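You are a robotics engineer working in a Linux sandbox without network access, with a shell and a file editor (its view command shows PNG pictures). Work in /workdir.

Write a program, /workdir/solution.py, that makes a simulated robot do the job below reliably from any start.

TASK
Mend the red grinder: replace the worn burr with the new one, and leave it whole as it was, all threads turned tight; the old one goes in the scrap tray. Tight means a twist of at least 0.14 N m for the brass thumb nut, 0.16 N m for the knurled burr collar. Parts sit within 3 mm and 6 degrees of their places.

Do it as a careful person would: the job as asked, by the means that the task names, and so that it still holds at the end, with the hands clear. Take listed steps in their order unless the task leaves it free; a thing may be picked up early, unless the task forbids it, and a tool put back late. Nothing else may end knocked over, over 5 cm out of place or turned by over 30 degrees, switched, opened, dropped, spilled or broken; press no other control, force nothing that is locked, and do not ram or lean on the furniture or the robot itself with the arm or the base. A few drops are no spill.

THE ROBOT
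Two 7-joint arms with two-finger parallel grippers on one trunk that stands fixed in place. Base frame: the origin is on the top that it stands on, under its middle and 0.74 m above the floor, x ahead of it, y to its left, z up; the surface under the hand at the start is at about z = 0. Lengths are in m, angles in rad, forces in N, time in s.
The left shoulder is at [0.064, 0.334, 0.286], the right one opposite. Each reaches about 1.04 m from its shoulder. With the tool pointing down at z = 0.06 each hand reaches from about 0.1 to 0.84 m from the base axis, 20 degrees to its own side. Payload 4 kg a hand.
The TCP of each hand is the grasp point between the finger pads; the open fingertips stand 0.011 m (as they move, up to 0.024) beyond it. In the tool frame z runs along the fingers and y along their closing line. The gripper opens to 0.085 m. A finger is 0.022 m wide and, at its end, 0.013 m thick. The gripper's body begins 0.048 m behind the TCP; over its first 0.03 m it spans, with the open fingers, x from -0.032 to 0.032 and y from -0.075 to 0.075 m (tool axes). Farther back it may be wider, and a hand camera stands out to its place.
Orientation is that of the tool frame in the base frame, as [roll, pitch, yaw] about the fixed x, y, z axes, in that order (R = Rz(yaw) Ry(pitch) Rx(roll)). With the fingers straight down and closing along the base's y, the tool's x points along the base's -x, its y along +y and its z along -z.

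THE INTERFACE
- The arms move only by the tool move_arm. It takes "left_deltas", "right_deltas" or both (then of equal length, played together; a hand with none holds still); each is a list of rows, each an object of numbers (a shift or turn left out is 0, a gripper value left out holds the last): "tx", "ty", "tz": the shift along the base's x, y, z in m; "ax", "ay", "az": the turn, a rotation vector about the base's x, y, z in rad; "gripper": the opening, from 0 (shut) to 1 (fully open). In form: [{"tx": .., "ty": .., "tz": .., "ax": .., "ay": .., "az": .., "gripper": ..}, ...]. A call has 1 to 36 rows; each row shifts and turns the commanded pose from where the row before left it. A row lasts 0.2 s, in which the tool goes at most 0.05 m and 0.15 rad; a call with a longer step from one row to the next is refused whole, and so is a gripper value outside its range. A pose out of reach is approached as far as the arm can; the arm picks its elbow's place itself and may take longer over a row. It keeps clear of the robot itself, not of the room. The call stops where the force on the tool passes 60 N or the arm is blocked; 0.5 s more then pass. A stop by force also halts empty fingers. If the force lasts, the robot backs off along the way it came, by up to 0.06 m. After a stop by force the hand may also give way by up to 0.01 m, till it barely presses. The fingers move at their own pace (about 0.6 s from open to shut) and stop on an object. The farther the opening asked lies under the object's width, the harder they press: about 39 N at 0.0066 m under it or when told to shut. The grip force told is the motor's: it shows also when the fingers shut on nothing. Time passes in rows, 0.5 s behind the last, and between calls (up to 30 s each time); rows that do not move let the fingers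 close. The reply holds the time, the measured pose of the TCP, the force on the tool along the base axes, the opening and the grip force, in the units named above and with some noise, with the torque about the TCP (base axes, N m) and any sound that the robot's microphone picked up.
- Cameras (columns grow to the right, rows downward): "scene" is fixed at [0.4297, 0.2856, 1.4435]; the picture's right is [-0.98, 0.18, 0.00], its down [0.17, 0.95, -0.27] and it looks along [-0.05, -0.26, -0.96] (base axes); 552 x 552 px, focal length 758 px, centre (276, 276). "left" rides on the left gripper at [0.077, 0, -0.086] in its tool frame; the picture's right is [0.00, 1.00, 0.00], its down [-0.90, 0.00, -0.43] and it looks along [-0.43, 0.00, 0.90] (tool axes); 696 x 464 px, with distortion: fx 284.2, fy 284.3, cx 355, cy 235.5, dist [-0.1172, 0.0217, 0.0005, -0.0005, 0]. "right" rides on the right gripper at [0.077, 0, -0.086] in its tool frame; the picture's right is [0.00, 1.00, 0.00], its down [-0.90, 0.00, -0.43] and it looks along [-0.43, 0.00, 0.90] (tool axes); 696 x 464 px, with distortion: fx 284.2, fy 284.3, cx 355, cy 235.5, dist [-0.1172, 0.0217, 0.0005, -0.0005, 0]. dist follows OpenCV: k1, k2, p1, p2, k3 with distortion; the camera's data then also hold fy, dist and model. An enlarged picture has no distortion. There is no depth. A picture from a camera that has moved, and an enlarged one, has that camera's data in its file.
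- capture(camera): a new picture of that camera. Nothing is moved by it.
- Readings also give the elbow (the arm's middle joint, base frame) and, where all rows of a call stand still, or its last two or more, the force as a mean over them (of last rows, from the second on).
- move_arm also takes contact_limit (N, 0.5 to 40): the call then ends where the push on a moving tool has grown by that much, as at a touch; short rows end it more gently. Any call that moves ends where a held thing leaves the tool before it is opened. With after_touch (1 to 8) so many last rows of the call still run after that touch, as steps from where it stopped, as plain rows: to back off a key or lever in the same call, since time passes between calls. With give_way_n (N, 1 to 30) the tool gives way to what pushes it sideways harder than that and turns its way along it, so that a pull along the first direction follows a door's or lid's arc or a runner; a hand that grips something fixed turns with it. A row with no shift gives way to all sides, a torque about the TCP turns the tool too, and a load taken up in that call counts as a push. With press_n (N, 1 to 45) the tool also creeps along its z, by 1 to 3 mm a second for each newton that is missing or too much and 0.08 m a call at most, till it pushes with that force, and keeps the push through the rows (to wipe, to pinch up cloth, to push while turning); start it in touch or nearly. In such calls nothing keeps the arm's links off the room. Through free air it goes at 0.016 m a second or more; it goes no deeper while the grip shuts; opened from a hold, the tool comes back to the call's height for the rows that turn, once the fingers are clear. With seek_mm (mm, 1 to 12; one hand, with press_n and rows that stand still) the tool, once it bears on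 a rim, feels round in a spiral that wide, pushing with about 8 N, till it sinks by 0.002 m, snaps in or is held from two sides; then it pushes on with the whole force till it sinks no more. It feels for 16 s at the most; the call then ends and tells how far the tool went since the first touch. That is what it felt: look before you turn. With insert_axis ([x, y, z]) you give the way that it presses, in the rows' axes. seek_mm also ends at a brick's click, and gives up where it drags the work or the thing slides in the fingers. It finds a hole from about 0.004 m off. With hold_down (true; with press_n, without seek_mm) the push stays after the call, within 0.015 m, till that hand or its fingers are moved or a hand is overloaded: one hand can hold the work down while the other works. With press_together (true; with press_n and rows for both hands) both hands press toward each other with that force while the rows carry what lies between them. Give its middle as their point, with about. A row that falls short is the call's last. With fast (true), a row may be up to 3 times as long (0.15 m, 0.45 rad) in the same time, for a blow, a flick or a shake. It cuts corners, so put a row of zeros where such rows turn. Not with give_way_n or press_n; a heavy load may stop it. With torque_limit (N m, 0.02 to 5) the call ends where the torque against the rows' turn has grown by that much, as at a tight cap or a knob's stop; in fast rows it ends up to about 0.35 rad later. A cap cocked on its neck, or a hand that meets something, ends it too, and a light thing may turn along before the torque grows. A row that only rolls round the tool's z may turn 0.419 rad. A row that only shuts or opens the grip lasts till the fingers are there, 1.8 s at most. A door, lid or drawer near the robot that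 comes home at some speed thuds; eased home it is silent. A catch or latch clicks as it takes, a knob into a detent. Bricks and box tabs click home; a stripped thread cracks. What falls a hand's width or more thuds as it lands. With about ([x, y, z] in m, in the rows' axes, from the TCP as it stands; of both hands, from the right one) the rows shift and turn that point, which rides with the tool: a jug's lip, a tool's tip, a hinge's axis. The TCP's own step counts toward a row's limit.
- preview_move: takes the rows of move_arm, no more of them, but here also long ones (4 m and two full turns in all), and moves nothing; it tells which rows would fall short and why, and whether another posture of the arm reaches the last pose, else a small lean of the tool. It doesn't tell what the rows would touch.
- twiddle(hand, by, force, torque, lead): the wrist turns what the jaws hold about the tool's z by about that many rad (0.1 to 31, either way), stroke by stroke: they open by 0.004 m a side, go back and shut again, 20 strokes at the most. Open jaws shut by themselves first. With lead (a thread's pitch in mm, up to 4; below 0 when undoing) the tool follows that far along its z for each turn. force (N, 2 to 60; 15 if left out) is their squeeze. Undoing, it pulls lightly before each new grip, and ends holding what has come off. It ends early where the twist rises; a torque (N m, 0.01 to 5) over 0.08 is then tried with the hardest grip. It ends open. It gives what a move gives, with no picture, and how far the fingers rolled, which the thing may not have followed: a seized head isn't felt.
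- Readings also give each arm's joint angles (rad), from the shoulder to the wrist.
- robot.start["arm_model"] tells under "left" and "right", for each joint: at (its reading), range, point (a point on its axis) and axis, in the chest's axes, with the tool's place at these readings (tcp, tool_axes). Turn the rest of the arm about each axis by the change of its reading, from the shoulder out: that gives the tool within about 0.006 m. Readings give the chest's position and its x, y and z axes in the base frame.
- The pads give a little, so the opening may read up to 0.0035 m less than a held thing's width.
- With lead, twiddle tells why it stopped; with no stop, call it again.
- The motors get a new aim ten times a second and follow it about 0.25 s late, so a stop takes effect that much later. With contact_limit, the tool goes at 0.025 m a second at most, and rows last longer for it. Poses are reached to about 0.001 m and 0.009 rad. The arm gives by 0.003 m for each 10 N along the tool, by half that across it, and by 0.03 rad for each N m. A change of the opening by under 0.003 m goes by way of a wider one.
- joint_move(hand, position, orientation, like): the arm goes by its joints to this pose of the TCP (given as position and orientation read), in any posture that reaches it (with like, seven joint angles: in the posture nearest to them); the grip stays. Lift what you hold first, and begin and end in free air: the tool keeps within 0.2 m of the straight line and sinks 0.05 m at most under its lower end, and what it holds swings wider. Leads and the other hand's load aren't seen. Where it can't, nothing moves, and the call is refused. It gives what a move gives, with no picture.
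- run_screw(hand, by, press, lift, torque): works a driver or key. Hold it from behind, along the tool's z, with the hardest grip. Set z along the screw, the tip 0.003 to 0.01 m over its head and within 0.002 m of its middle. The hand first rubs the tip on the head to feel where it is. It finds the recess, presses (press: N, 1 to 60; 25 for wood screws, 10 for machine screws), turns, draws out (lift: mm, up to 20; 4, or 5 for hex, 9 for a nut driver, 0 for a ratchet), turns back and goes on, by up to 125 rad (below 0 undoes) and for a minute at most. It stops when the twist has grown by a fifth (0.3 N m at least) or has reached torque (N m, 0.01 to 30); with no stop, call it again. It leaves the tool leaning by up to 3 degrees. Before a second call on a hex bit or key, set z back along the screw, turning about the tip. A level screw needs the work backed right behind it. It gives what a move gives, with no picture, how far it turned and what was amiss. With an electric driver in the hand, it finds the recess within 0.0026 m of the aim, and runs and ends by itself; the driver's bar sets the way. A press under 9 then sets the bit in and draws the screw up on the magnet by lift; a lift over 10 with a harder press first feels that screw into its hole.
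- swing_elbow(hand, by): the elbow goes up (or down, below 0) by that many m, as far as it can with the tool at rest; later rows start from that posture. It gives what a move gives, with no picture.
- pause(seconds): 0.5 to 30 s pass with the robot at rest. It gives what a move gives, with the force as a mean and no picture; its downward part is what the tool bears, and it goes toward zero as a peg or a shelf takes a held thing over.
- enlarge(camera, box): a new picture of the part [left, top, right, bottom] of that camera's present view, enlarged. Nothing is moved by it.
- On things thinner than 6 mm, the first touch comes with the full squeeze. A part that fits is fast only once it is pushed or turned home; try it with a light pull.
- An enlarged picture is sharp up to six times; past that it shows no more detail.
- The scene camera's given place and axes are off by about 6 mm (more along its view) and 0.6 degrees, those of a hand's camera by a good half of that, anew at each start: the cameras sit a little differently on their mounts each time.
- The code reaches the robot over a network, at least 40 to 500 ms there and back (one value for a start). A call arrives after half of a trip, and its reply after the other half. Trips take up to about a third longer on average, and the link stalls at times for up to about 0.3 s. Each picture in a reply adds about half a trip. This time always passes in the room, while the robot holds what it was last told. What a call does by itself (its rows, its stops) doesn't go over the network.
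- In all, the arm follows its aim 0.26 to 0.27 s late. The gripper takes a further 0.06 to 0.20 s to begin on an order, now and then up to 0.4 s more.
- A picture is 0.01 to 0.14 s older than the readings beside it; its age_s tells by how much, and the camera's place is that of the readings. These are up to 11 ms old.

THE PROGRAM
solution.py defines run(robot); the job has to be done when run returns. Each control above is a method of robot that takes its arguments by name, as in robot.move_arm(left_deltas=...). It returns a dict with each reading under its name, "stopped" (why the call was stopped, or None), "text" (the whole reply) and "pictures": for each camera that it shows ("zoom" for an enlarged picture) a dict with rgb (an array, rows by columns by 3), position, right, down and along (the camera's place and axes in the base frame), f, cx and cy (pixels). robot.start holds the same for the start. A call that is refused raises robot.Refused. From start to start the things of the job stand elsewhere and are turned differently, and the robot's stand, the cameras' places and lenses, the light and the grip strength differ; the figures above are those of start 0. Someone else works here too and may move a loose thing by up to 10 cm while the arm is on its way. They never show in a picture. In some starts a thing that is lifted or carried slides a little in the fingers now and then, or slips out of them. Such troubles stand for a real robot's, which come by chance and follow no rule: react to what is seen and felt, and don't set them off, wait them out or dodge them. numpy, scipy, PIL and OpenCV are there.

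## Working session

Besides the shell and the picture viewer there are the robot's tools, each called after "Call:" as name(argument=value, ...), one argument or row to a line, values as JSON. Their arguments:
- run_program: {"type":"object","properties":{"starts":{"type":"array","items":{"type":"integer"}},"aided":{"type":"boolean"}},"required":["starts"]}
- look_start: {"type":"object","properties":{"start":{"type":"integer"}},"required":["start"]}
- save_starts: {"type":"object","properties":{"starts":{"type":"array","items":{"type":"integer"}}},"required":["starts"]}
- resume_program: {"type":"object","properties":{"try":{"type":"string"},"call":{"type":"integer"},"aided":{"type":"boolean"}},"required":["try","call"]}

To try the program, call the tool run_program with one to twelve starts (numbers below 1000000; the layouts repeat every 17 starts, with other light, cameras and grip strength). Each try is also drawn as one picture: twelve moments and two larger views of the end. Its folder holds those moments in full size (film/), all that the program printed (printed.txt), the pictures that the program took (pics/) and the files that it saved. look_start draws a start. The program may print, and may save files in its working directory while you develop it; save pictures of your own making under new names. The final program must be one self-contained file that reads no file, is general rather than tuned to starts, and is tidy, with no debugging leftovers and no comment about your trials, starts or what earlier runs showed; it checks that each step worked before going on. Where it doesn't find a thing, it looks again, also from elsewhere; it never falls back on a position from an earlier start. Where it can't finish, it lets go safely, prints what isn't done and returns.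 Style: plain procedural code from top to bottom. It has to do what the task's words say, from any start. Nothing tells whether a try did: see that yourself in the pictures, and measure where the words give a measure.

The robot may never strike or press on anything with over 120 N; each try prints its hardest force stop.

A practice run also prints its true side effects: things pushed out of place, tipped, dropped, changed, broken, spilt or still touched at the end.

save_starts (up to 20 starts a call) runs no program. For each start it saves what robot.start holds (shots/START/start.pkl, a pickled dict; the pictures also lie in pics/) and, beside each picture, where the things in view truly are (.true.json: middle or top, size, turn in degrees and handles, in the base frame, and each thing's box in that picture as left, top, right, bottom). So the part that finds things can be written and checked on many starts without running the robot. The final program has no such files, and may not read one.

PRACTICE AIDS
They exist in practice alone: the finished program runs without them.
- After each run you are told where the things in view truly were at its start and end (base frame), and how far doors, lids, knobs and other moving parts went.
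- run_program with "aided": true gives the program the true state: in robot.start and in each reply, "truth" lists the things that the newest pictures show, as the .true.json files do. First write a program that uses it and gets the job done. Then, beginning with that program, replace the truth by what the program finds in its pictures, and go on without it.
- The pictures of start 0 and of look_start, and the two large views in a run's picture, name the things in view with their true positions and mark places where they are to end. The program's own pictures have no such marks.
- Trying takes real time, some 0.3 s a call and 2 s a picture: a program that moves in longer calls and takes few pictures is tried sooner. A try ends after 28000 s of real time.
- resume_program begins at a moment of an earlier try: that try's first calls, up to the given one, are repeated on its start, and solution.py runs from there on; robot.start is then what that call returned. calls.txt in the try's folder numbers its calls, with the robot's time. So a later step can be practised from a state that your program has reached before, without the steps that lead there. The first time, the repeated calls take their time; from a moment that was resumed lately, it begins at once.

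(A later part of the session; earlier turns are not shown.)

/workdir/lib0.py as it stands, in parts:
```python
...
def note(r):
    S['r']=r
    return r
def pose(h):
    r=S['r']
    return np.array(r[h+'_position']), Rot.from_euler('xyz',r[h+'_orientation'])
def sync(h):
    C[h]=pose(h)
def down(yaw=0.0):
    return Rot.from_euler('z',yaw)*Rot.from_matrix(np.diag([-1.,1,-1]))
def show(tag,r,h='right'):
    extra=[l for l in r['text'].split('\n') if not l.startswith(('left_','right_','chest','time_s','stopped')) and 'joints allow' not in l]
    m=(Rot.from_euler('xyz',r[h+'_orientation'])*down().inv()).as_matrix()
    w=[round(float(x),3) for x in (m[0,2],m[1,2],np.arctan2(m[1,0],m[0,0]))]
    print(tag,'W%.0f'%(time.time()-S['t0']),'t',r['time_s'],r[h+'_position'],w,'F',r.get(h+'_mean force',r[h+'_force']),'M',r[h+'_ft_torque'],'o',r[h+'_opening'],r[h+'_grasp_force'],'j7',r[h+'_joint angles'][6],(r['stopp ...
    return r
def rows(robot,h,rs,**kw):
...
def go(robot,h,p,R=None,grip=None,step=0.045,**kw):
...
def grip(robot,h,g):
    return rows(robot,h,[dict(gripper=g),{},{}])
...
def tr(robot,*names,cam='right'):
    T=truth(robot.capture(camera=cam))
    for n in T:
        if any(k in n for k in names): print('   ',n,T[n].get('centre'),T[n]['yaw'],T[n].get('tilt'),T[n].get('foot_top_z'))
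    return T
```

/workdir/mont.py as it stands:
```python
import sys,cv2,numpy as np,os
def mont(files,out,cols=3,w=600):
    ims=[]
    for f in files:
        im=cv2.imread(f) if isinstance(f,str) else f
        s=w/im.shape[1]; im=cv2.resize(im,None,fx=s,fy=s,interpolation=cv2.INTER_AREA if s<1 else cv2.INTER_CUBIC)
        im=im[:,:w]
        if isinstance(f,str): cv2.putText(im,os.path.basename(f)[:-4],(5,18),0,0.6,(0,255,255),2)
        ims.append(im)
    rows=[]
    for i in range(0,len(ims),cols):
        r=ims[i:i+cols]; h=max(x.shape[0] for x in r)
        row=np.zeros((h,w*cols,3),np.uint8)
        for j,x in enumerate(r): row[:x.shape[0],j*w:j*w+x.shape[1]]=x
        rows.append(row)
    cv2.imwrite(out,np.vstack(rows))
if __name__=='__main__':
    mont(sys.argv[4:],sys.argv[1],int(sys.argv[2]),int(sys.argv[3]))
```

View /workdir/v/b.png

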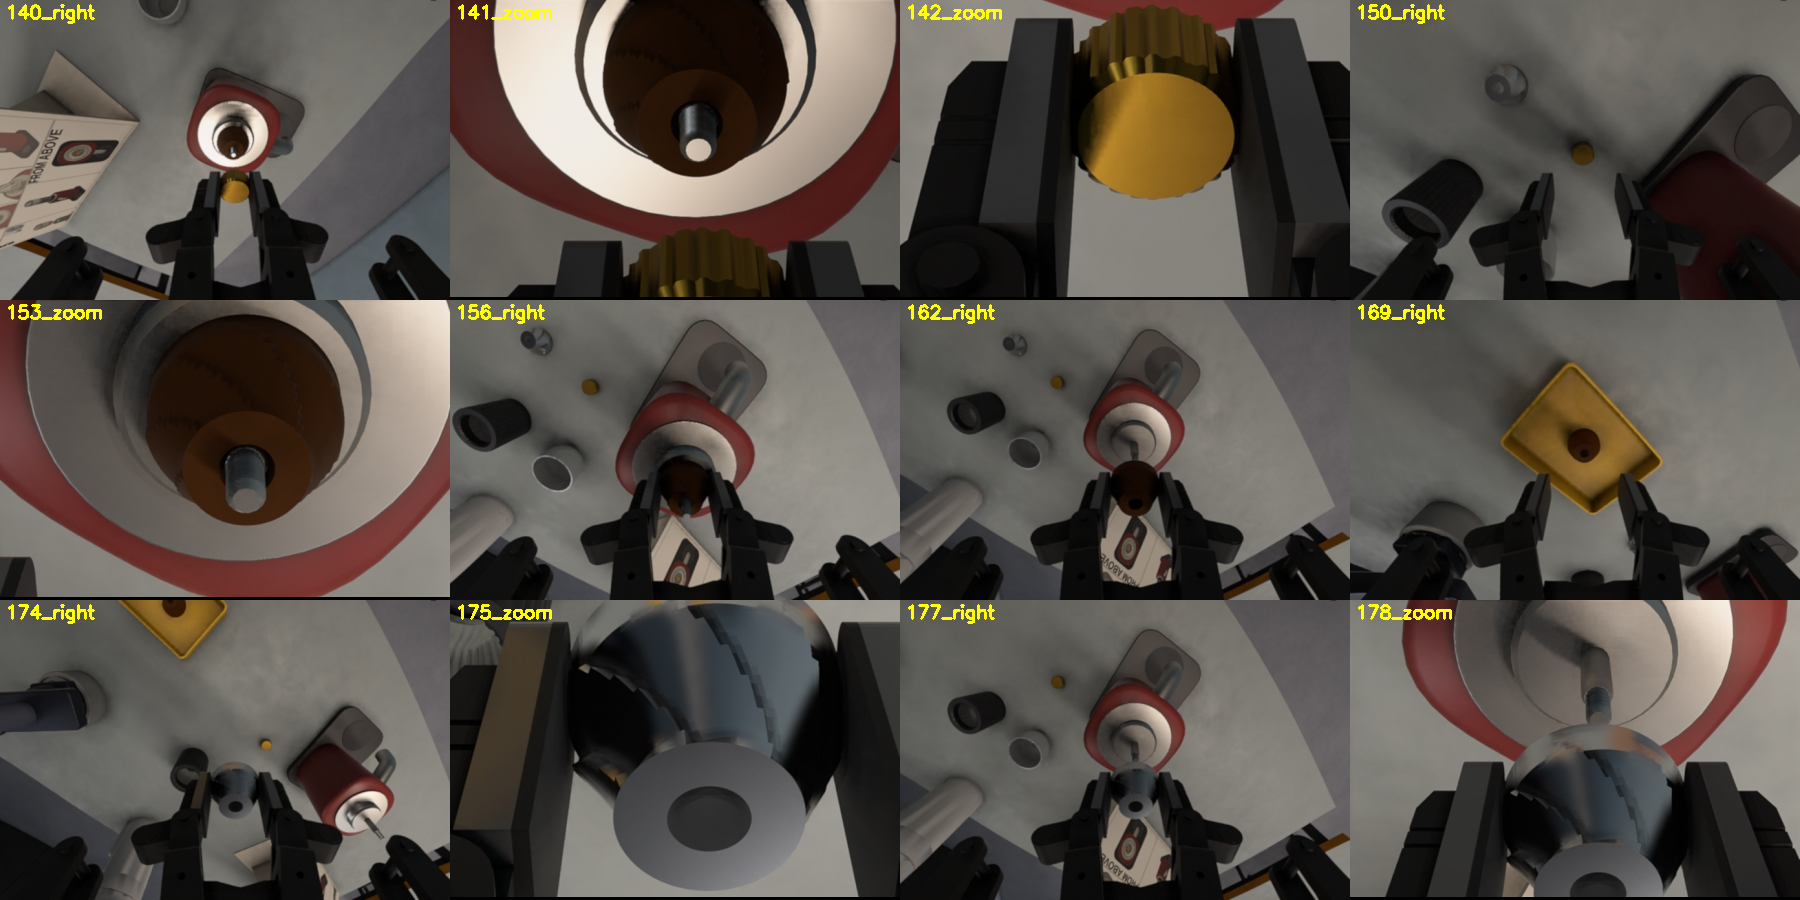

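```bash
cd /workdir; tail -2 runs/005_start1/calls.txt; cat lib0.py > solution.py; cat >> solution.py <<'EOF'
def run(robot):
    note(robot.start)
    h='right'
    g=np.array([0.463,-0.142])
    note(robot.pause(seconds=0.5)); sync(h)
    R=down(-np.pi/2)
    show('mv',go(robot,h,[g[0],g[1],0.214],R,step=0.01))
    show('mv',go(robot,h,[g[0],g[1],0.214],R,step=0.01))
    r=show('touch',go(robot,h,[g[0],g[1],0.173],R,step=0.002,contact_limit=4))
    tr(robot,'new')
    if r['right_position'][2]>0.179:
        show('seek',rows(robot,h,[{}]*3,press_n=8,seek_mm=4))
        tr(robot,'new')
    show('open',grip(robot,h,0.55))
    show('mv',go(robot,h,[g[0],g[1],0.24],R))
    tr(robot,'new')
    f=[0.34,-0.09]
    show('mv',go(robot,h,[f[0],f[1],0.24],R))
    show('mv',go(robot,h,[f[0],f[1],0.05],R))
    show('mv',go(robot,h,[f[0],f[1],0.026],R,step=0.01))
    show('grip',grip(robot,h,0))
    show('mv',go(robot,h,[f[0],f[1],0.24],R))
    show('mv',go(robot,h,[g[0],g[1],0.24],R))
    show('mv',rows(robot,h,[dict(az=0.35)]*3))
    show('mv',go(robot,h,[g[0],g[1],0.216],step=0.01))
    tr(robot,'nut')
    r=show('touch',go(robot,h,[g[0],g[1],0.2],step=0.001,contact_limit=3))
    tr(robot,'nut')
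    show('seek',rows(robot,h,[{}]*3,press_n=5,seek_mm=3))
    tr(robot,'nut')
    show('turn',rows(robot,h,[dict(az=-0.4)]*6,press_n=4))
    tr(robot,'nut')
    show('turn',rows(robot,h,[dict(az=-0.4)]*6,press_n=4))
    tr(robot,'nut')
    r=show('pull',rows(robot,h,[dict(tz=0.0008)]*4+[{}]*3))
    tr(robot,'nut')
    r=show('ret',rows(robot,h,[dict(tz=-0.0008)]*3+[{}]*3))
    for k in range(4):
        r=show('tw',note(robot.twiddle(hand=h,by=31,force=30,lead=1.0,torque=0.2)))
        tr(robot,'nut','new')
        if r['stopped']: break
    print(r['text'])
EOF
```

```text
151 460.5 s capture
152 460.8 s enlarge
```

Call:
resume_program(
  try="runs/005_start1",
  call=152,
  aided=true,
)

```text
start 1: the program ran to its end; ended at 684 s after 34 calls; force stops 0; side effects: none; picture: runs/006_start1/film.png
truly, at the start (base frame, m): red grinder middle [0.481, -0.116, 0.093], turned 146.0 degrees; new burr middle [0.277, -0.029, 0.012], turned 162.0 degrees; bean funnel middle [0.463, -0.142, 0.223], turned 146.0 degrees; brass thumb nut middle [0.463, -0.142, 0.183], turned 146.0 degrees; knurled burr collar middle [0.463, -0.142, 0.173], turned 146.0 degrees; scrap top [0.191, 0.134, 0.004], turned 135.0 degrees
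truly, at the end (base frame, m): red grinder middle [0.481, -0.116, 0.093], turned 146.0 degrees; new burr middle [0.463, -0.142, 0.164], turned 162.0 degrees; bean funnel middle [0.282, -0.199, 0.028], turned 146.0 degrees; brass thumb nut middle [0.463, -0.142, 0.183], turned -77.0 degrees; knurled burr collar middle [0.201, -0.13, 0.033], turned 145.0 degrees; worn burr middle [0.191, 0.135, 0.016], turned 145.0 degrees; scrap top [0.191, 0.134, 0.004], turned 135.0 degrees; leaflet middle [0.478, -0.546, 0.133], turned 122.0 degrees; scrap tray middle [0.191, 0.134, 0.014], turned 135.0 degrees
 -0.4, 2.3] M [0.02, -0.03, -0.01] o 0.0193 41.1 j7 0.524  
    brass thumb nut [0.463, -0.142, 0.189] 171.0 0 [0.182, 0.197]
turn W269 t 509.2 [0.4642, -0.1409, 0.2069] [0.002, 0.001, 0.971] F [-3.6, 1.1, 3.6] M [0.01, 0.04, 0.0] o 0.0193 42.0 j7 -1.623  
    brass thumb nut [0.463, -0.142, 0.189] 33.0 0 [0.181, 0.196]
pull W276 t 511.6 [0.4642, -0.1409, 0.2069] [0.002, 0.001, 0.973] F [-2.58, 2.71, -3.18] M [0.01, 0.0, -0.03] o 0.0193 41.6 j7 -1.623  
    brass thumb nut [0.463, -0.142, 0.189] 33.0 0 [0.181, 0.196]
ret W282 t 513.9 [0.4642, -0.1409, 0.2069] [0.0, -0.0, 0.973] F [-0.22, 3.22, -0.33] M [0.05, 0.0, -0.02] o 0.0193 42.0 j7 -1.621  
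tw W363 t 573.9 [0.4634, -0.1418, 0.2046] [0.007, -0.001, -0.253] F [-0.12, -0.08, -0.1] M [0.02, -0.04, -0.02] o 0.0295 0.0 j7 -2.8  ['fingers rolled: 13.788', 'strokes: 5']
    new burr [0.463, -0.142, 0.164] 162.0 0 [0.152, 0.176]
    brass thumb nut [0.463, -0.142, 0.187] -37.0 0 [0.179, 0.194]
tw W486 t 646.4 [0.4631, -0.1421, 0.2025] [-0.004, -0.006, -0.259] F [-0.05, -0.08, 0.13] M [-0.01, 0.0, -0.01] o 0.0295 0.2 j7 -2.801  ['fingers rolled: 15.708', 'strokes: 6']
    new burr [0.463, -0.142, 0.164] 162.0 0 [0.152, 0.176]
    brass thumb nut [0.463, -0.142, 0.184] 143.0 0 [0.177, 0.192]
tw W558 t 683.8 [0.4631, -0.1422, 0.2015] [-0.008, -0.004, 2.983] F [-0.15, 0.14, -0.09] M [-0.02, -0.02, 0.0] o 0.0295 0.0 j7 0.133 the twist at the wrist rose to the torque asked for ['fingers rolled: 4.049', 'strokes: 4']
    new burr [0.463, -0.142, 0.164] 162.0 0 [0.152, 0.176]
    brass thumb nut [0.463, -0.142, 0.183] -77.0 0 [0.176, 0.191]
time_s: 683.8
left_position: [0.2987, 0.3014, 0.3999]
left_orientation: [3.142, 0.0, -3.141]
left_force: [-0.1, 0.2, -0.1]
left_mean force: [0.02, 0.08, -0.04]
left_ft_torque: [0.02, -0.02, 0.02]
left_opening: 0.0852
left_grasp_force: 0.1
left_joint angles: [0.368, -0.187, 0.195, 1.723, 0.037, 1.602, 2.967]
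left_elbow: [-0.0087, 0.364, 0.6999]
right_position: [0.4631, -0.1422, 0.2015]
right_orientation: [-3.136, -0.007, -0.159]
right_force: [0.5, -0.5, 0.4]
right_mean force: [-0.15, 0.14, -0.09]
right_ft_torque: [-0.02, -0.02, 0.0]
right_opening: 0.0295
right_grasp_force: 0.0
right_joint angles: [-2.0, -0.744, -1.84, 1.658, -0.744, 1.319, 0.133]
right_elbow: [0.1678, -0.0584, 0.5912]
chest position: [0.0001, -0.0001, 0.2858]
chest axes: [[1.0, 0.0, 0.0], [0.0, 1.0, 0.0], [0.0, 0.0, 1.0]]
fingers rolled: 4.049
strokes: 4
stopped: the twist at the wrist rose to the torque asked for
```

```bash
cd /workdir; head -26 runs/006_start1/printed.txt | cut -c1-260
```

```text
mv W177 t 463.4 [0.4635, -0.141, 0.2126] [-0.001, -0.003, -1.571] F [-0.3, -0.6, -1.9] M [0.0, -0.01, -0.01] o 0.0333 42.0 j7 1.686  
mv W179 t 464.3 [0.4634, -0.1409, 0.2128] [-0.001, -0.005, -1.571] F [-0.02, 0.23, -0.76] M [0.0, -0.02, -0.04] o 0.0333 41.5 j7 1.686  
touch W185 t 469.2 [0.4637, -0.1416, 0.178] [0.002, -0.003, -1.571] F [0.3, 0.3, 0.8] M [0.01, 0.03, -0.04] o 0.0333 41.7 j7 1.731 stopped in row 20 (right hand): the force on the tool changed by as mu 
    new burr [0.464, -0.142, 0.164] 162.0 0 [0.152, 0.176]
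open W189 t 471.0 [0.4637, -0.1416, 0.178] [0.002, -0.005, -1.571] F [-0.27, 0.08, -0.21] M [0.01, -0.01, -0.02] o 0.0474 0.0 j7 1.731  
mv W190 t 472.9 [0.4635, -0.1429, 0.2407] [-0.004, 0.004, -1.571] F [0.1, -0.7, -1.0] M [0.0, 0.0, -0.03] o 0.0474 0.0 j7 1.663  
    new burr [0.464, -0.142, 0.164] 162.0 0 [0.152, 0.176]
mv W194 t 474.5 [0.3385, -0.0919, 0.2389] [-0.008, 0.004, -1.573] F [-0.4, 0.4, 0.5] M [-0.05, -0.03, -0.01] o 0.0474 0.1 j7 1.372  
mv W196 t 476.4 [0.3412, -0.0917, 0.0507] [-0.002, 0.005, -1.573] F [-0.4, -0.7, -0.2] M [0.04, 0.0, 0.01] o 0.0474 0.0 j7 1.747  
mv W198 t 477.9 [0.3415, -0.0913, 0.0261] [-0.002, 0.005, -1.571] F [0.3, 0.2, -0.6] M [0.01, 0.0, 0.01] o 0.0474 0.1 j7 1.812  
grip W200 t 479.6 [0.3415, -0.0912, 0.0262] [-0.004, 0.004, -1.571] F [0.2, -0.11, 0.09] M [0.02, 0.0, 0.01] o 0.0206 42.0 j7 1.812  
mv W203 t 481.3 [0.339, -0.0915, 0.2404] [-0.004, 0.004, -1.573] F [-0.2, -0.9, -0.8] M [-0.02, 0.03, 0.0] o 0.0206 41.4 j7 1.367  
mv W206 t 483.4 [0.4626, -0.1412, 0.2397] [-0.004, 0.004, -1.571] F [0.9, 0.2, -0.5] M [-0.04, 0.0, -0.01] o 0.0206 41.5 j7 1.665  
mv W209 t 485.1 [0.4634, -0.1411, 0.2394] [-0.004, 0.001, -0.526] F [0.9, -0.2, 0.0] M [0.03, 0.03, 0.01] o 0.0206 42.2 j7 2.499  
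mv W211 t 486.4 [0.4631, -0.1414, 0.2158] [-0.004, 0.001, -0.524] F [1.3, 0.3, -1.4] M [0.0, -0.05, 0.02] o 0.0206 41.9 j7 2.51  
    brass thumb nut [0.463, -0.141, 0.197] -41.0 0 [0.19, 0.205]
touch W217 t 489.4 [0.4636, -0.1419, 0.2081] [-0.004, 0.003, -0.524] F [1.1, -0.3, 0.3] M [-0.02, 0.0, -0.03] o 0.0206 41.8 j7 2.519 stopped in row 9 (right hand): the force on the tool changed by as muc 
    brass thumb nut [0.463, -0.142, 0.19] -42.0 0 [0.182, 0.197]
seek W241 t 499.9 [0.4648, -0.1422, 0.2079] [0.008, -0.0, -0.51] F [-0.31, 0.03, 4.29] M [0.01, 0.02, -0.02] o 0.0193 42.0 j7 2.552 stopped in row 3 (right hand): it sank and bears again, or is held fro ['the right tool went since the first touch: [0.0012, -0.
    brass thumb nut [0.464, -0.142, 0.19] -52.0 1 [0.182, 0.197]
turn W255 t 504.6 [0.4624, -0.1422, 0.2072] [-0.001, -0.005, -2.91] F [-6.0, -0.4, 2.3] M [0.02, -0.03, -0.01] o 0.0193 41.1 j7 0.524  
    brass thumb nut [0.463, -0.142, 0.189] 171.0 0 [0.182, 0.197]
turn W269 t 509.2 [0.4642, -0.1409, 0.2069] [0.002, 0.001, 0.971] F [-3.6, 1.1, 3.6] M [0.01, 0.04, 0.0] o 0.0193 42.0 j7 -1.623  
    brass thumb nut [0.463, -0.142, 0.189] 33.0 0 [0.181, 0.196]
pull W276 t 511.6 [0.4642, -0.1409, 0.2069] [0.002, 0.001, 0.973] F [-2.58, 2.71, -3.18] M [0.01, 0.0, -0.03] o 0.0193 41.6 j7 -1.623  
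    brass thumb nut [0.463, -0.142, 0.189] 33.0 0 [0.181, 0.196]
```

```bash
cd /workdir; tail -1 runs/006_start1/calls.txt; cat lib0.py > solution.py; cat >> solution.py <<'EOF'
def mz(robot,n=4):
    return round(float(np.mean([note(robot.pause(seconds=0.5))['right_ft_torque'][2] for i in range(n)])),3)
def yaw():
    m=(pose('right')[1]*down().inv()).as_matrix()
    return round(float(np.arctan2(m[1,0],m[0,0])),3)
def run(robot):
    note(robot.start)
    h='right'
    g=np.array([0.463,-0.142])
    note(robot.pause(seconds=0.5)); sync(h)
    show('grip',grip(robot,h,0))
    print(mz(robot))
    for i in range(14):
        r=rows(robot,h,[dict(az=-0.015),{}])
        m=mz(robot,3)
        print('nut',yaw(),m,r.get('sound'))
        if m>0.4: break
    tr(robot,'nut')
    show('open',grip(robot,h,0.55))
    show('mv',go(robot,h,[g[0],g[1],0.28]))
    r=show('elb',note(robot.joint_move(hand=h,position=[0.33,-0.14,0.3],orientation=[float(x) for x in down(-np.pi/2).as_euler('xyz')],like=[0.3,0.2,0,1.6,0,1.3,1.2])))
    print(r['right_joint angles'],r['right_elbow']); sync(h)
    R=down(-np.pi/2)
    f=[0.201,-0.13]
    show('mv',go(robot,h,[f[0],f[1],0.3],R,grip=1))
    show('mv',go(robot,h,[f[0],f[1],0.09],R))
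    show('mv',go(robot,h,[f[0],f[1],0.055],R,step=0.01))
    show('grip',grip(robot,h,0))
    show('mv',go(robot,h,[f[0],f[1],0.27],R))
    show('mv',go(robot,h,[g[0],g[1],0.27],R))
    show('mv',rows(robot,h,[dict(az=0.35)]*3))
    show('mv',go(robot,h,[g[0],g[1],0.215],step=0.005,contact_limit=4))
    tr(robot,'collar')
    r=show('touch',go(robot,h,[g[0],g[1],0.19],step=0.001,contact_limit=4))
    tr(robot,'collar')
    for k in range(8):
        r=show('turn',rows(robot,h,[dict(az=-0.4,tz=-0.002*0.4/6.283)]*12,torque_limit=0.15))
        print(r['right_joint angles'],r['right_elbow'])
        tr(robot,'collar')
        if r['stopped']: break
        show('open',grip(robot,h,0.85))
        show('back',rows(robot,h,[dict(az=0.4)]*12))
        show('grip',grip(robot,h,0))
    for i in range(20):
        r=rows(robot,h,[dict(az=-0.02),{}])
        m=mz(robot,3)
        print('collar',yaw(),m,r.get('sound'))
        if m>0.5: break
    tr(robot,'collar','grinder')
    show('open',grip(robot,h,1))
    show('mv',go(robot,h,[g[0],g[1],0.3]))
EOF
```

```text
186 684.0 s capture
```

Call:
resume_program(
  try="runs/006_start1",
  call=186,
  aided=true,
)

```text
start 1: the program ran to its end; ended at 868 s after 128 calls; force stops 0; side effects: none; picture: runs/007_start1/film.png
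truly, at the start (base frame, m): red grinder middle [0.481, -0.116, 0.093], turned 146.0 degrees; new burr middle [0.277, -0.029, 0.012], turned 162.0 degrees; bean funnel middle [0.463, -0.142, 0.223], turned 146.0 degrees; brass thumb nut middle [0.463, -0.142, 0.183], turned 146.0 degrees; knurled burr collar middle [0.463, -0.142, 0.173], turned 146.0 degrees; scrap top [0.191, 0.134, 0.004], turned 135.0 degrees
truly, at the end (base frame, m): red grinder middle [0.481, -0.116, 0.093], turned 146.0 degrees; new burr middle [0.464, -0.142, 0.164], turned 161.0 degrees; bean funnel middle [0.282, -0.199, 0.028], turned 146.0 degrees; brass thumb nut middle [0.463, -0.142, 0.183], turned -86.0 degrees; knurled burr collar middle [0.463, -0.142, 0.173], turned -155.0 degrees; worn burr middle [0.191, 0.135, 0.016], turned 145.0 degrees; scrap top [0.191, 0.134, 0.004], turned 135.0 degrees; scrap tray middle [0.191, 0.134, 0.014], turned 135.0 degrees
 0.0596 41.4 j7 1.798 stopped in row 18 (right hand): the force on the tool changed by as mu 
    knurled burr collar [0.463, -0.142, 0.176] -155.0 0 [0.143, 0.209]
turn W587 t 797.6 [0.4632, -0.1419, 0.1977] [-0.002, -0.001, 0.955] F [1.3, -2.9, -5.0] M [0.03, 0.13, 0.03] o 0.0596 41.8 j7 -1.7  
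[1.25, 0.981, 1.658, 1.712, -0.977, 1.562, -1.7] [0.1822, 0.0047, 0.5165]
    knurled burr collar [0.463, -0.142, 0.175] -71.0 0 [0.142, 0.208]
open W591 t 799.9 [0.4631, -0.1418, 0.1977] [-0.003, -0.002, 0.952] F [0.04, -0.72, -0.78] M [0.01, 0.0, -0.04] o 0.0716 0.1 j7 -1.705  
back W595 t 804.1 [0.4636, -0.1412, 0.1973] [-0.001, -0.001, -0.515] F [-0.3, -0.3, -0.7] M [-0.01, 0.05, 0.01] o 0.0716 0.0 j7 1.396  
grip W597 t 805.8 [0.4632, -0.1416, 0.1984] [0.001, 0.001, -0.521] F [-0.54, -0.67, 1.85] M [-0.07, -0.03, 0.04] o 0.0595 41.3 j7 1.396  
turn W605 t 810.1 [0.4632, -0.142, 0.1973] [-0.005, -0.005, 0.953] F [-1.5, -3.9, 0.0] M [0.09, -0.27, -0.02] o 0.0595 41.9 j7 -1.7  
[1.251, 0.976, 1.655, 1.719, -0.977, 1.555, -1.7] [0.1812, 0.0033, 0.5174]
    knurled burr collar [0.463, -0.142, 0.174] 14.0 0 [0.141, 0.207]
open W608 t 812.0 [0.4635, -0.1415, 0.1962] [-0.005, -0.005, 0.962] F [0.25, -0.92, -0.37] M [0.01, 0.0, -0.03] o 0.0727 0.1 j7 -1.695  
back W612 t 816.2 [0.4632, -0.1419, 0.1963] [-0.007, 0.002, -0.52] F [-0.1, -0.3, 0.1] M [0.04, -0.01, 0.03] o 0.0727 0.0 j7 1.382  
grip W614 t 818.3 [0.4631, -0.1417, 0.1966] [-0.005, 0.005, -0.524] F [-0.23, 0.0, 0.28] M [-0.02, -0.05, 0.02] o 0.0595 42.2 j7 1.381  
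turn W621 t 821.2 [0.4638, -0.1419, 0.1958] [0.001, -0.004, 2.954] F [1.4, -0.7, 0.3] M [0.13, 0.01, -0.26] o 0.0595 41.5 j7 -0.281 stopped in row 8 (right hand): the torque grew by the amount asked; th 
[0.908, 0.49, 0.703, 1.702, -0.356, 1.082, -0.281] [0.1897, -0.1756, 0.6552]
    knurled burr collar [0.463, -0.142, 0.173] -147.0 0 [0.14, 0.206]
collar 2.955 0.213 None
collar 2.934 0.193 None
collar 2.908 0.25 None
collar 2.889 0.257 None
collar 2.87 0.217 None
collar 2.851 0.197 None
collar 2.831 0.243 None
collar 2.814 0.31 None
collar 2.811 0.817 None
    red grinder [0.481, -0.116, 0.093] 146.0 0 [0.0, 0.186]
    knurled burr collar [0.463, -0.142, 0.173] -155.0 0 [0.14, 0.206]
open W695 t 866.3 [0.4639, -0.1421, 0.1958] [-0.001, -0.003, 2.784] F [0.14, -0.08, 0.02] M [0.0, -0.04, -0.01] o 0.085 0.0 j7 -0.431  
mv W696 t 867.9 [0.4616, -0.1429, 0.3008] [-0.001, -0.003, 2.784] F [-0.5, -0.3, 0.9] M [0.02, -0.02, 0.03] o 0.085 0.1 j7 -0.527
```

```bash
cd /workdir; head -30 runs/007_start1/printed.txt | cut -c1-200
```

```text
grip W374 t 687.4 [0.4635, -0.1423, 0.2008] [-0.01, -0.004, 2.215] F [-0.16, -0.2, -0.03] M [0.07, -0.01, -0.04] o 0.0195 42.1 j7 -0.548  
0.01
nut 2.203 0.067 None
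nut 2.187 0.027 None
nut 2.172 0.12 None
nut 2.154 0.083 None
nut 2.145 0.107 None
nut 2.13 0.06 None
nut 2.114 0.057 None
nut 2.098 0.08 None
nut 2.083 0.097 None
nut 2.068 0.103 None
nut 2.053 0.073 None
nut 2.039 0.07 None
nut 2.025 0.1 None
nut 2.011 0.133 None
    brass thumb nut [0.463, -0.142, 0.183] -86.0 0 [0.176, 0.191]
open W540 t 763.4 [0.4635, -0.1423, 0.1989] [-0.008, -0.001, 2.002] F [-0.28, 0.22, -0.17] M [-0.02, 0.0, 0.0] o 0.0466 0.1 j7 -0.733  
mv W541 t 764.6 [0.464, -0.1438, 0.2796] [-0.013, -0.004, 2.002] F [0.1, 0.6, -0.2] M [-0.05, 0.0, 0.0] o 0.0466 0.1 j7 -0.81  
elb W547 t 771.7 [0.33, -0.1402, 0.3003] [-0.002, -0.003, -1.569] F [-0.3, 0.3, -0.3] M [-0.01, -0.01, -0.02] o 0.0466 0.1 j7 0.942  
[0.384, 0.079, -0.241, 1.803, 0.017, 1.258, 0.942] [0.09, -0.3227, 0.7035]
mv W548 t 773.2 [0.2006, -0.1299, 0.2987] [0.002, 0.002, -1.571] F [-0.1, 0.5, 0.5] M [0.03, 0.01, 0.02] o 0.0853 0.1 j7 0.679  
mv W550 t 775.0 [0.1995, -0.1294, 0.0902] [0.006, 0.002, -1.572] F [0.2, -0.2, 0.2] M [0.01, -0.02, 0.02] o 0.0853 0.0 j7 0.403  
mv W552 t 776.6 [0.2001, -0.1299, 0.0559] [0.006, 0.002, -1.572] F [-0.5, 0.2, 0.0] M [-0.02, 0.02, -0.01] o 0.0853 0.1 j7 0.33  
grip W554 t 778.3 [0.2002, -0.1296, 0.0558] [0.004, 0.002, -1.572] F [0.1, -0.21, 0.33] M [0.06, 0.03, -0.01] o 0.0596 41.3 j7 0.326  
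mv W556 t 780.0 [0.1986, -0.1298, 0.2699] [0.004, 0.003, -1.572] F [0.7, 0.9, -2.9] M [0.03, 0.04, -0.01] o 0.0596 41.8 j7 0.658  
mv W560 t 782.7 [0.4629, -0.1394, 0.2706] [0.004, 0.003, -1.572] F [0.4, 0.0, -1.9] M [0.01, -0.01, -0.02] o 0.0596 41.8 j7 1.107  
mv W562 t 784.2 [0.463, -0.141, 0.2701] [-0.002, -0.003, -0.527] F [-0.3, 0.2, -2.6] M [0.04, 0.02, 0.0] o 0.0596 41.7 j7 1.852  
mv W568 t 788.1 [0.4623, -0.1408, 0.2145] [-0.001, -0.001, -0.522] F [0.0, 0.6, -3.2] M [0.01, 0.01, 0.0] o 0.0596 41.8 j7 1.812  
    knurled burr collar [0.462, -0.141, 0.192] -155.0 0 [0.159, 0.225]
```

```bash
cd /workdir; cat lib0.py > solution.py; cat >> solution.py <<'EOF'
def mz(robot,n=4):
    return [note(robot.pause(seconds=0.5))['right_ft_torque'][2] for i in range(n)]
def yaw():
    m=(pose('right')[1]*down().inv()).as_matrix()
    return round(float(np.arctan2(m[1,0],m[0,0])),3)
def run(robot):
    note(robot.start)
    h='right'
    g=np.array([0.463,-0.142])
    note(robot.pause(seconds=0.5)); sync(h)
    show('grip',grip(robot,h,0))
    for i in range(40):
        r=rows(robot,h,[dict(az=-0.04 if i<4 else -0.015)])
        m=mz(robot,2)
        print('nut',yaw(),r['right_ft_torque'][2],m,r.get('sound') or '')
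        if np.mean(m)>0.3: break
    tr(robot,'nut','new')
    show('open',grip(robot,h,0.35))
    show('grip',grip(robot,h,0))
    for i in range(16):
        r=rows(robot,h,[dict(az=0.02)])
        print('undo',yaw(),r['right_ft_torque'][2],r.get('sound') or '')
    tr(robot,'nut','new')
    r=show('tl',rows(robot,h,[dict(az=-0.02)]*30,torque_limit=0.25))
    print(mz(robot,4))
    tr(robot,'nut','new')
EOF
```

```text
(no output)
```

Call:
resume_program(
  try="runs/006_start1",
  call=186,
  aided=true,
)

```text
start 1: the program ran to its end; ended at 851 s after 148 calls; force stops 0; side effects: gr nut is still touched; picture: runs/008_start1/film.png
truly, at the start (base frame, m): red grinder middle [0.481, -0.116, 0.093], turned 146.0 degrees; new burr middle [0.277, -0.029, 0.012], turned 162.0 degrees; bean funnel middle [0.463, -0.142, 0.223], turned 146.0 degrees; brass thumb nut middle [0.463, -0.142, 0.183], turned 146.0 degrees; knurled burr collar middle [0.463, -0.142, 0.173], turned 146.0 degrees; scrap top [0.191, 0.134, 0.004], turned 135.0 degrees
truly, at the end (base frame, m): red grinder middle [0.481, -0.116, 0.093], turned 146.0 degrees; new burr middle [0.464, -0.142, 0.164], turned 160.0 degrees; bean funnel middle [0.282, -0.199, 0.028], turned 146.0 degrees; brass thumb nut middle [0.463, -0.142, 0.183], turned -103.0 degrees; knurled burr collar middle [0.201, -0.13, 0.033], turned 145.0 degrees; worn burr middle [0.191, 0.135, 0.016], turned 145.0 degrees; scrap top [0.191, 0.134, 0.004], turned 135.0 degrees; leaflet middle [0.478, -0.546, 0.133], turned 122.0 degrees; scrap tray middle [0.191, 0.134, 0.014], turned 135.0 degrees
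grip W5 t 687.6 [0.4634, -0.1422, 0.2007] [-0.01, -0.005, 2.215] F [-0.12, -0.02, 0.37] M [-0.05, 0.02, 0.05] o 0.0191 41.4 j7 -0.548  
nut 2.179 0.26 [0.12, 0.12] 
nut 2.14 0.2 [0.14, 0.14] 
nut 2.1 0.27 [0.15, 0.1] 
nut 2.058 0.33 [0.15, 0.1] 
nut 2.042 0.27 [0.13, 0.15] 
nut 2.028 0.31 [0.07, 0.14] 
nut 2.014 0.25 [0.26, 0.08] 
nut 2.0 0.35 [0.19, 0.08] 
nut 1.987 0.26 [0.21, 0.22] 
nut 1.973 0.28 [0.12, 0.2] 
nut 1.96 0.31 [0.25, 0.14] 
nut 1.943 0.44 [0.23, 0.12] 
nut 1.927 0.39 [0.26, 0.22] 
nut 1.915 0.3 [0.2, 0.15] 
nut 1.892 0.31 [0.19, 0.16] 
nut 1.882 0.36 [0.27, 0.15] 
nut 1.87 0.42 [0.16, 0.25] 
nut 1.856 0.38 [0.26, 0.14] 
nut 1.835 0.46 [0.26, 0.18] 
nut 1.823 0.37 [0.25, 0.18] 
nut 1.81 0.39 [0.27, 0.27] 
nut 1.795 0.44 [0.24, 0.24] 
nut 1.781 0.42 [0.25, 0.2] 
nut 1.76 0.48 [0.29, 0.24] 
nut 1.749 0.42 [0.32, 0.23] 
nut 1.735 0.43 [0.27, 0.25] 
nut 1.722 0.47 [0.31, 0.19] 
nut 1.702 0.47 [0.33, 0.23] 
nut 1.692 0.34 [0.29, 0.22] 
nut 1.672 0.43 [0.32, 0.22] 
nut 1.659 0.4 [0.31, 0.22] 
nut 1.648 0.41 [0.26, 0.21] 
nut 1.629 0.38 [0.19, 0.3] 
nut 1.613 0.24 [0.22, 0.17] 
nut 1.603 0.38 [0.22, 0.23] 
nut 1.582 0.41 [0.26, 0.22] 
nut 1.568 0.34 [0.29, 0.26] 
nut 1.555 0.27 [0.21, 0.22] 
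nut 1.536 0.4 [0.22, 0.16] 
nut 1.526 0.34 [0.21, 0.15] 
    new burr [0.464, -0.142, 0.164] 159.0 0 [0.152, 0.176]
    brass thumb nut [0.463, -0.142, 0.183] -105.0 0 [0.176, 0.191]
open W317 t 826.8 [0.4637, -0.1437, 0.2008] [-0.009, 0.0, 1.517] F [0.11, 0.04, 0.16] M [0.0, -0.03, -0.01] o 0.0294 0.0 j7 -1.162  
grip W320 t 828.5 [0.4633, -0.1437, 0.2008] [-0.005, 0.0, 1.517] F [-1.85, -0.99, 0.29] M [0.01, 0.21, 0.01] o 0.0201 41.6 j7 -1.162  
undo 1.533 -0.05 
undo 1.55 0.05 
undo 1.573 0.07 
undo 1.594 0.03 
undo 1.615 -0.01 
undo 1.638 0.09 
undo 1.657 0.06 
undo 1.673 -0.06 
undo 1.688 -0.1 
undo 1.709 -0.22 
undo 1.725 -0.31 
undo 1.743 -0.32 
undo 1.763 -0.4 
undo 1.779 -0.5 
undo 1.8 -0.5 
undo 1.822 -0.54 
    new burr [0.464, -0.142, 0.164] 160.0 0 [0.152, 0.176]
    brass thumb nut [0.463, -0.142, 0.183] -103.0 0 [0.176, 0.191]
tl W366 t 845.6 [0.4633, -0.1428, 0.2001] [-0.009, 0.003, 1.742] F [0.1, 1.3, 0.6] M [-0.06, -0.13, -0.12] o 0.0191 42.0 j7 -0.963 stopped in row 6 (right hand): the torque grew by the amount asked; th 
[-0.05, 0.11, 0.04, -0.08]
    new burr [0.464, -0.142, 0.164] 160.0 0 [0.152, 0.176]
    brass thumb nut [0.463, -0.142, 0.183] -103.0 0 [0.176, 0.191]
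```

```bash
cd /workdir; cat > ortho0.py <<'EOF'
import pickle,numpy as np,cv2
from mont import mont
def project(c,P):
    d=P-c['position']; z=d@c['along']; x=d@c['right']/z; y=d@c['down']/z
    if 'dist' in c:
        k1,k2,p1,p2,k3=c['dist']; r2=x*x+y*y; s=1+k1*r2+k2*r2**2+k3*r2**3
        x,y=x*s+2*p1*x*y+p2*(r2+2*x*x),y*s+p1*(r2+2*y*y)+2*p2*x*y
    u=c['f']*x+c['cx']; v=c.get('fy',c['f'])*y+c['cy']
    u[z<=0]=-1
    return u,v
ims=[]
for i in range(17):
    s=pickle.load(open(f'shots/{i}/start.pkl','rb'))
    X,Y=np.meshgrid(np.arange(1.0,-0.2,-0.003),np.arange(0.5,-0.9,-0.003),indexing='ij')
    P=np.dstack([X,Y,0*X]); c=s['pictures']['scene']
    u,v=project(c,P)
    im=cv2.remap(c['rgb'][:,:,::-1].copy(),u.astype('f'),v.astype('f'),1)
    for x in np.arange(0,1,0.2):
        for y in np.arange(-0.8,0.5,0.2): cv2.circle(im,(int((0.5-y)/0.003),int((1-x)/0.003)),2 if abs(x)+abs(y)>1e-6 else 5,(0,255,0),-1)
    cv2.putText(im,str(i),(10,30),0,1,(0,255,255),2)
    ims.append(im)
    print(i,{k:round(float(v),1) for k,v in s['pictures']['right'].items() if k in('f','fy','cx','cy')},s['pictures']['right']['dist'],s['pictures']['right']['rgb'].shape)
mont([ims[i] for i in (0,1,2,3,4,7,8,9,11,13,14,15)],'v/a.png',4,440)
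EOF
python3 ortho0.py
```

```text
0 {'f': 284.2, 'cx': 355.0, 'cy': 235.5, 'fy': 284.3} [-0.1172  0.0217  0.0005 -0.0005  0.    ] (464, 696, 3)
1 {'f': 284.2, 'cx': 355.0, 'cy': 235.5, 'fy': 284.3} [-0.1172  0.0217  0.0005 -0.0005  0.    ] (464, 696, 3)
2 {'f': 284.2, 'cx': 355.0, 'cy': 235.5, 'fy': 284.3} [-0.1172  0.0217  0.0005 -0.0005  0.    ] (464, 696, 3)
3 {'f': 284.2, 'cx': 355.0, 'cy': 235.5, 'fy': 284.3} [-0.1172  0.0217  0.0005 -0.0005  0.    ] (464, 696, 3)
4 {'f': 284.2, 'cx': 355.0, 'cy': 235.5, 'fy': 284.3} [-0.1172  0.0217  0.0005 -0.0005  0.    ] (464, 696, 3)
5 {'f': 284.2, 'cx': 355.0, 'cy': 235.5, 'fy': 284.3} [-0.1172  0.0217  0.0005 -0.0005  0.    ] (464, 696, 3)
6 {'f': 284.2, 'cx': 355.0, 'cy': 235.5, 'fy': 284.3} [-0.1172  0.0217  0.0005 -0.0005  0.    ] (464, 696, 3)
7 {'f': 284.2, 'cx': 355.0, 'cy': 235.5, 'fy': 284.3} [-0.1172  0.0217  0.0005 -0.0005  0.    ] (464, 696, 3)
8 {'f': 284.2, 'cx': 355.0, 'cy': 235.5, 'fy': 284.3} [-0.1172  0.0217  0.0005 -0.0005  0.    ] (464, 696, 3)
9 {'f': 284.2, 'cx': 355.0, 'cy': 235.5, 'fy': 284.3} [-0.1172  0.0217  0.0005 -0.0005  0.    ] (464, 696, 3)
10 {'f': 284.2, 'cx': 355.0, 'cy': 235.5, 'fy': 284.3} [-0.1172  0.0217  0.0005 -0.0005  0.    ] (464, 696, 3)
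11 {'f': 284.2, 'cx': 355.0, 'cy': 235.5, 'fy': 284.3} [-0.1172  0.0217  0.0005 -0.0005  0.    ] (464, 696, 3)
12 {'f': 284.2, 'cx': 355.0, 'cy': 235.5, 'fy': 284.3} [-0.1172  0.0217  0.0005 -0.0005  0.    ] (464, 696, 3)
13 {'f': 284.2, 'cx': 355.0, 'cy': 235.5, 'fy': 284.3} [-0.1172  0.0217  0.0005 -0.0005  0.    ] (464, 696, 3)
14 {'f': 284.2, 'cx': 355.0, 'cy': 235.5, 'fy': 284.3} [-0.1172  0.0217  0.0005 -0.0005  0.    ] (464, 696, 3)
15 {'f': 284.2, 'cx': 355.0, 'cy': 235.5, 'fy': 284.3} [-0.1172  0.0217  0.0005 -0.0005  0.    ] (464, 696, 3)
16 {'f': 284.2, 'cx': 355.0, 'cy': 235.5, 'fy': 284.3} [-0.1172  0.0217  0.0005 -0.0005  0.    ] (464, 696, 3)
```

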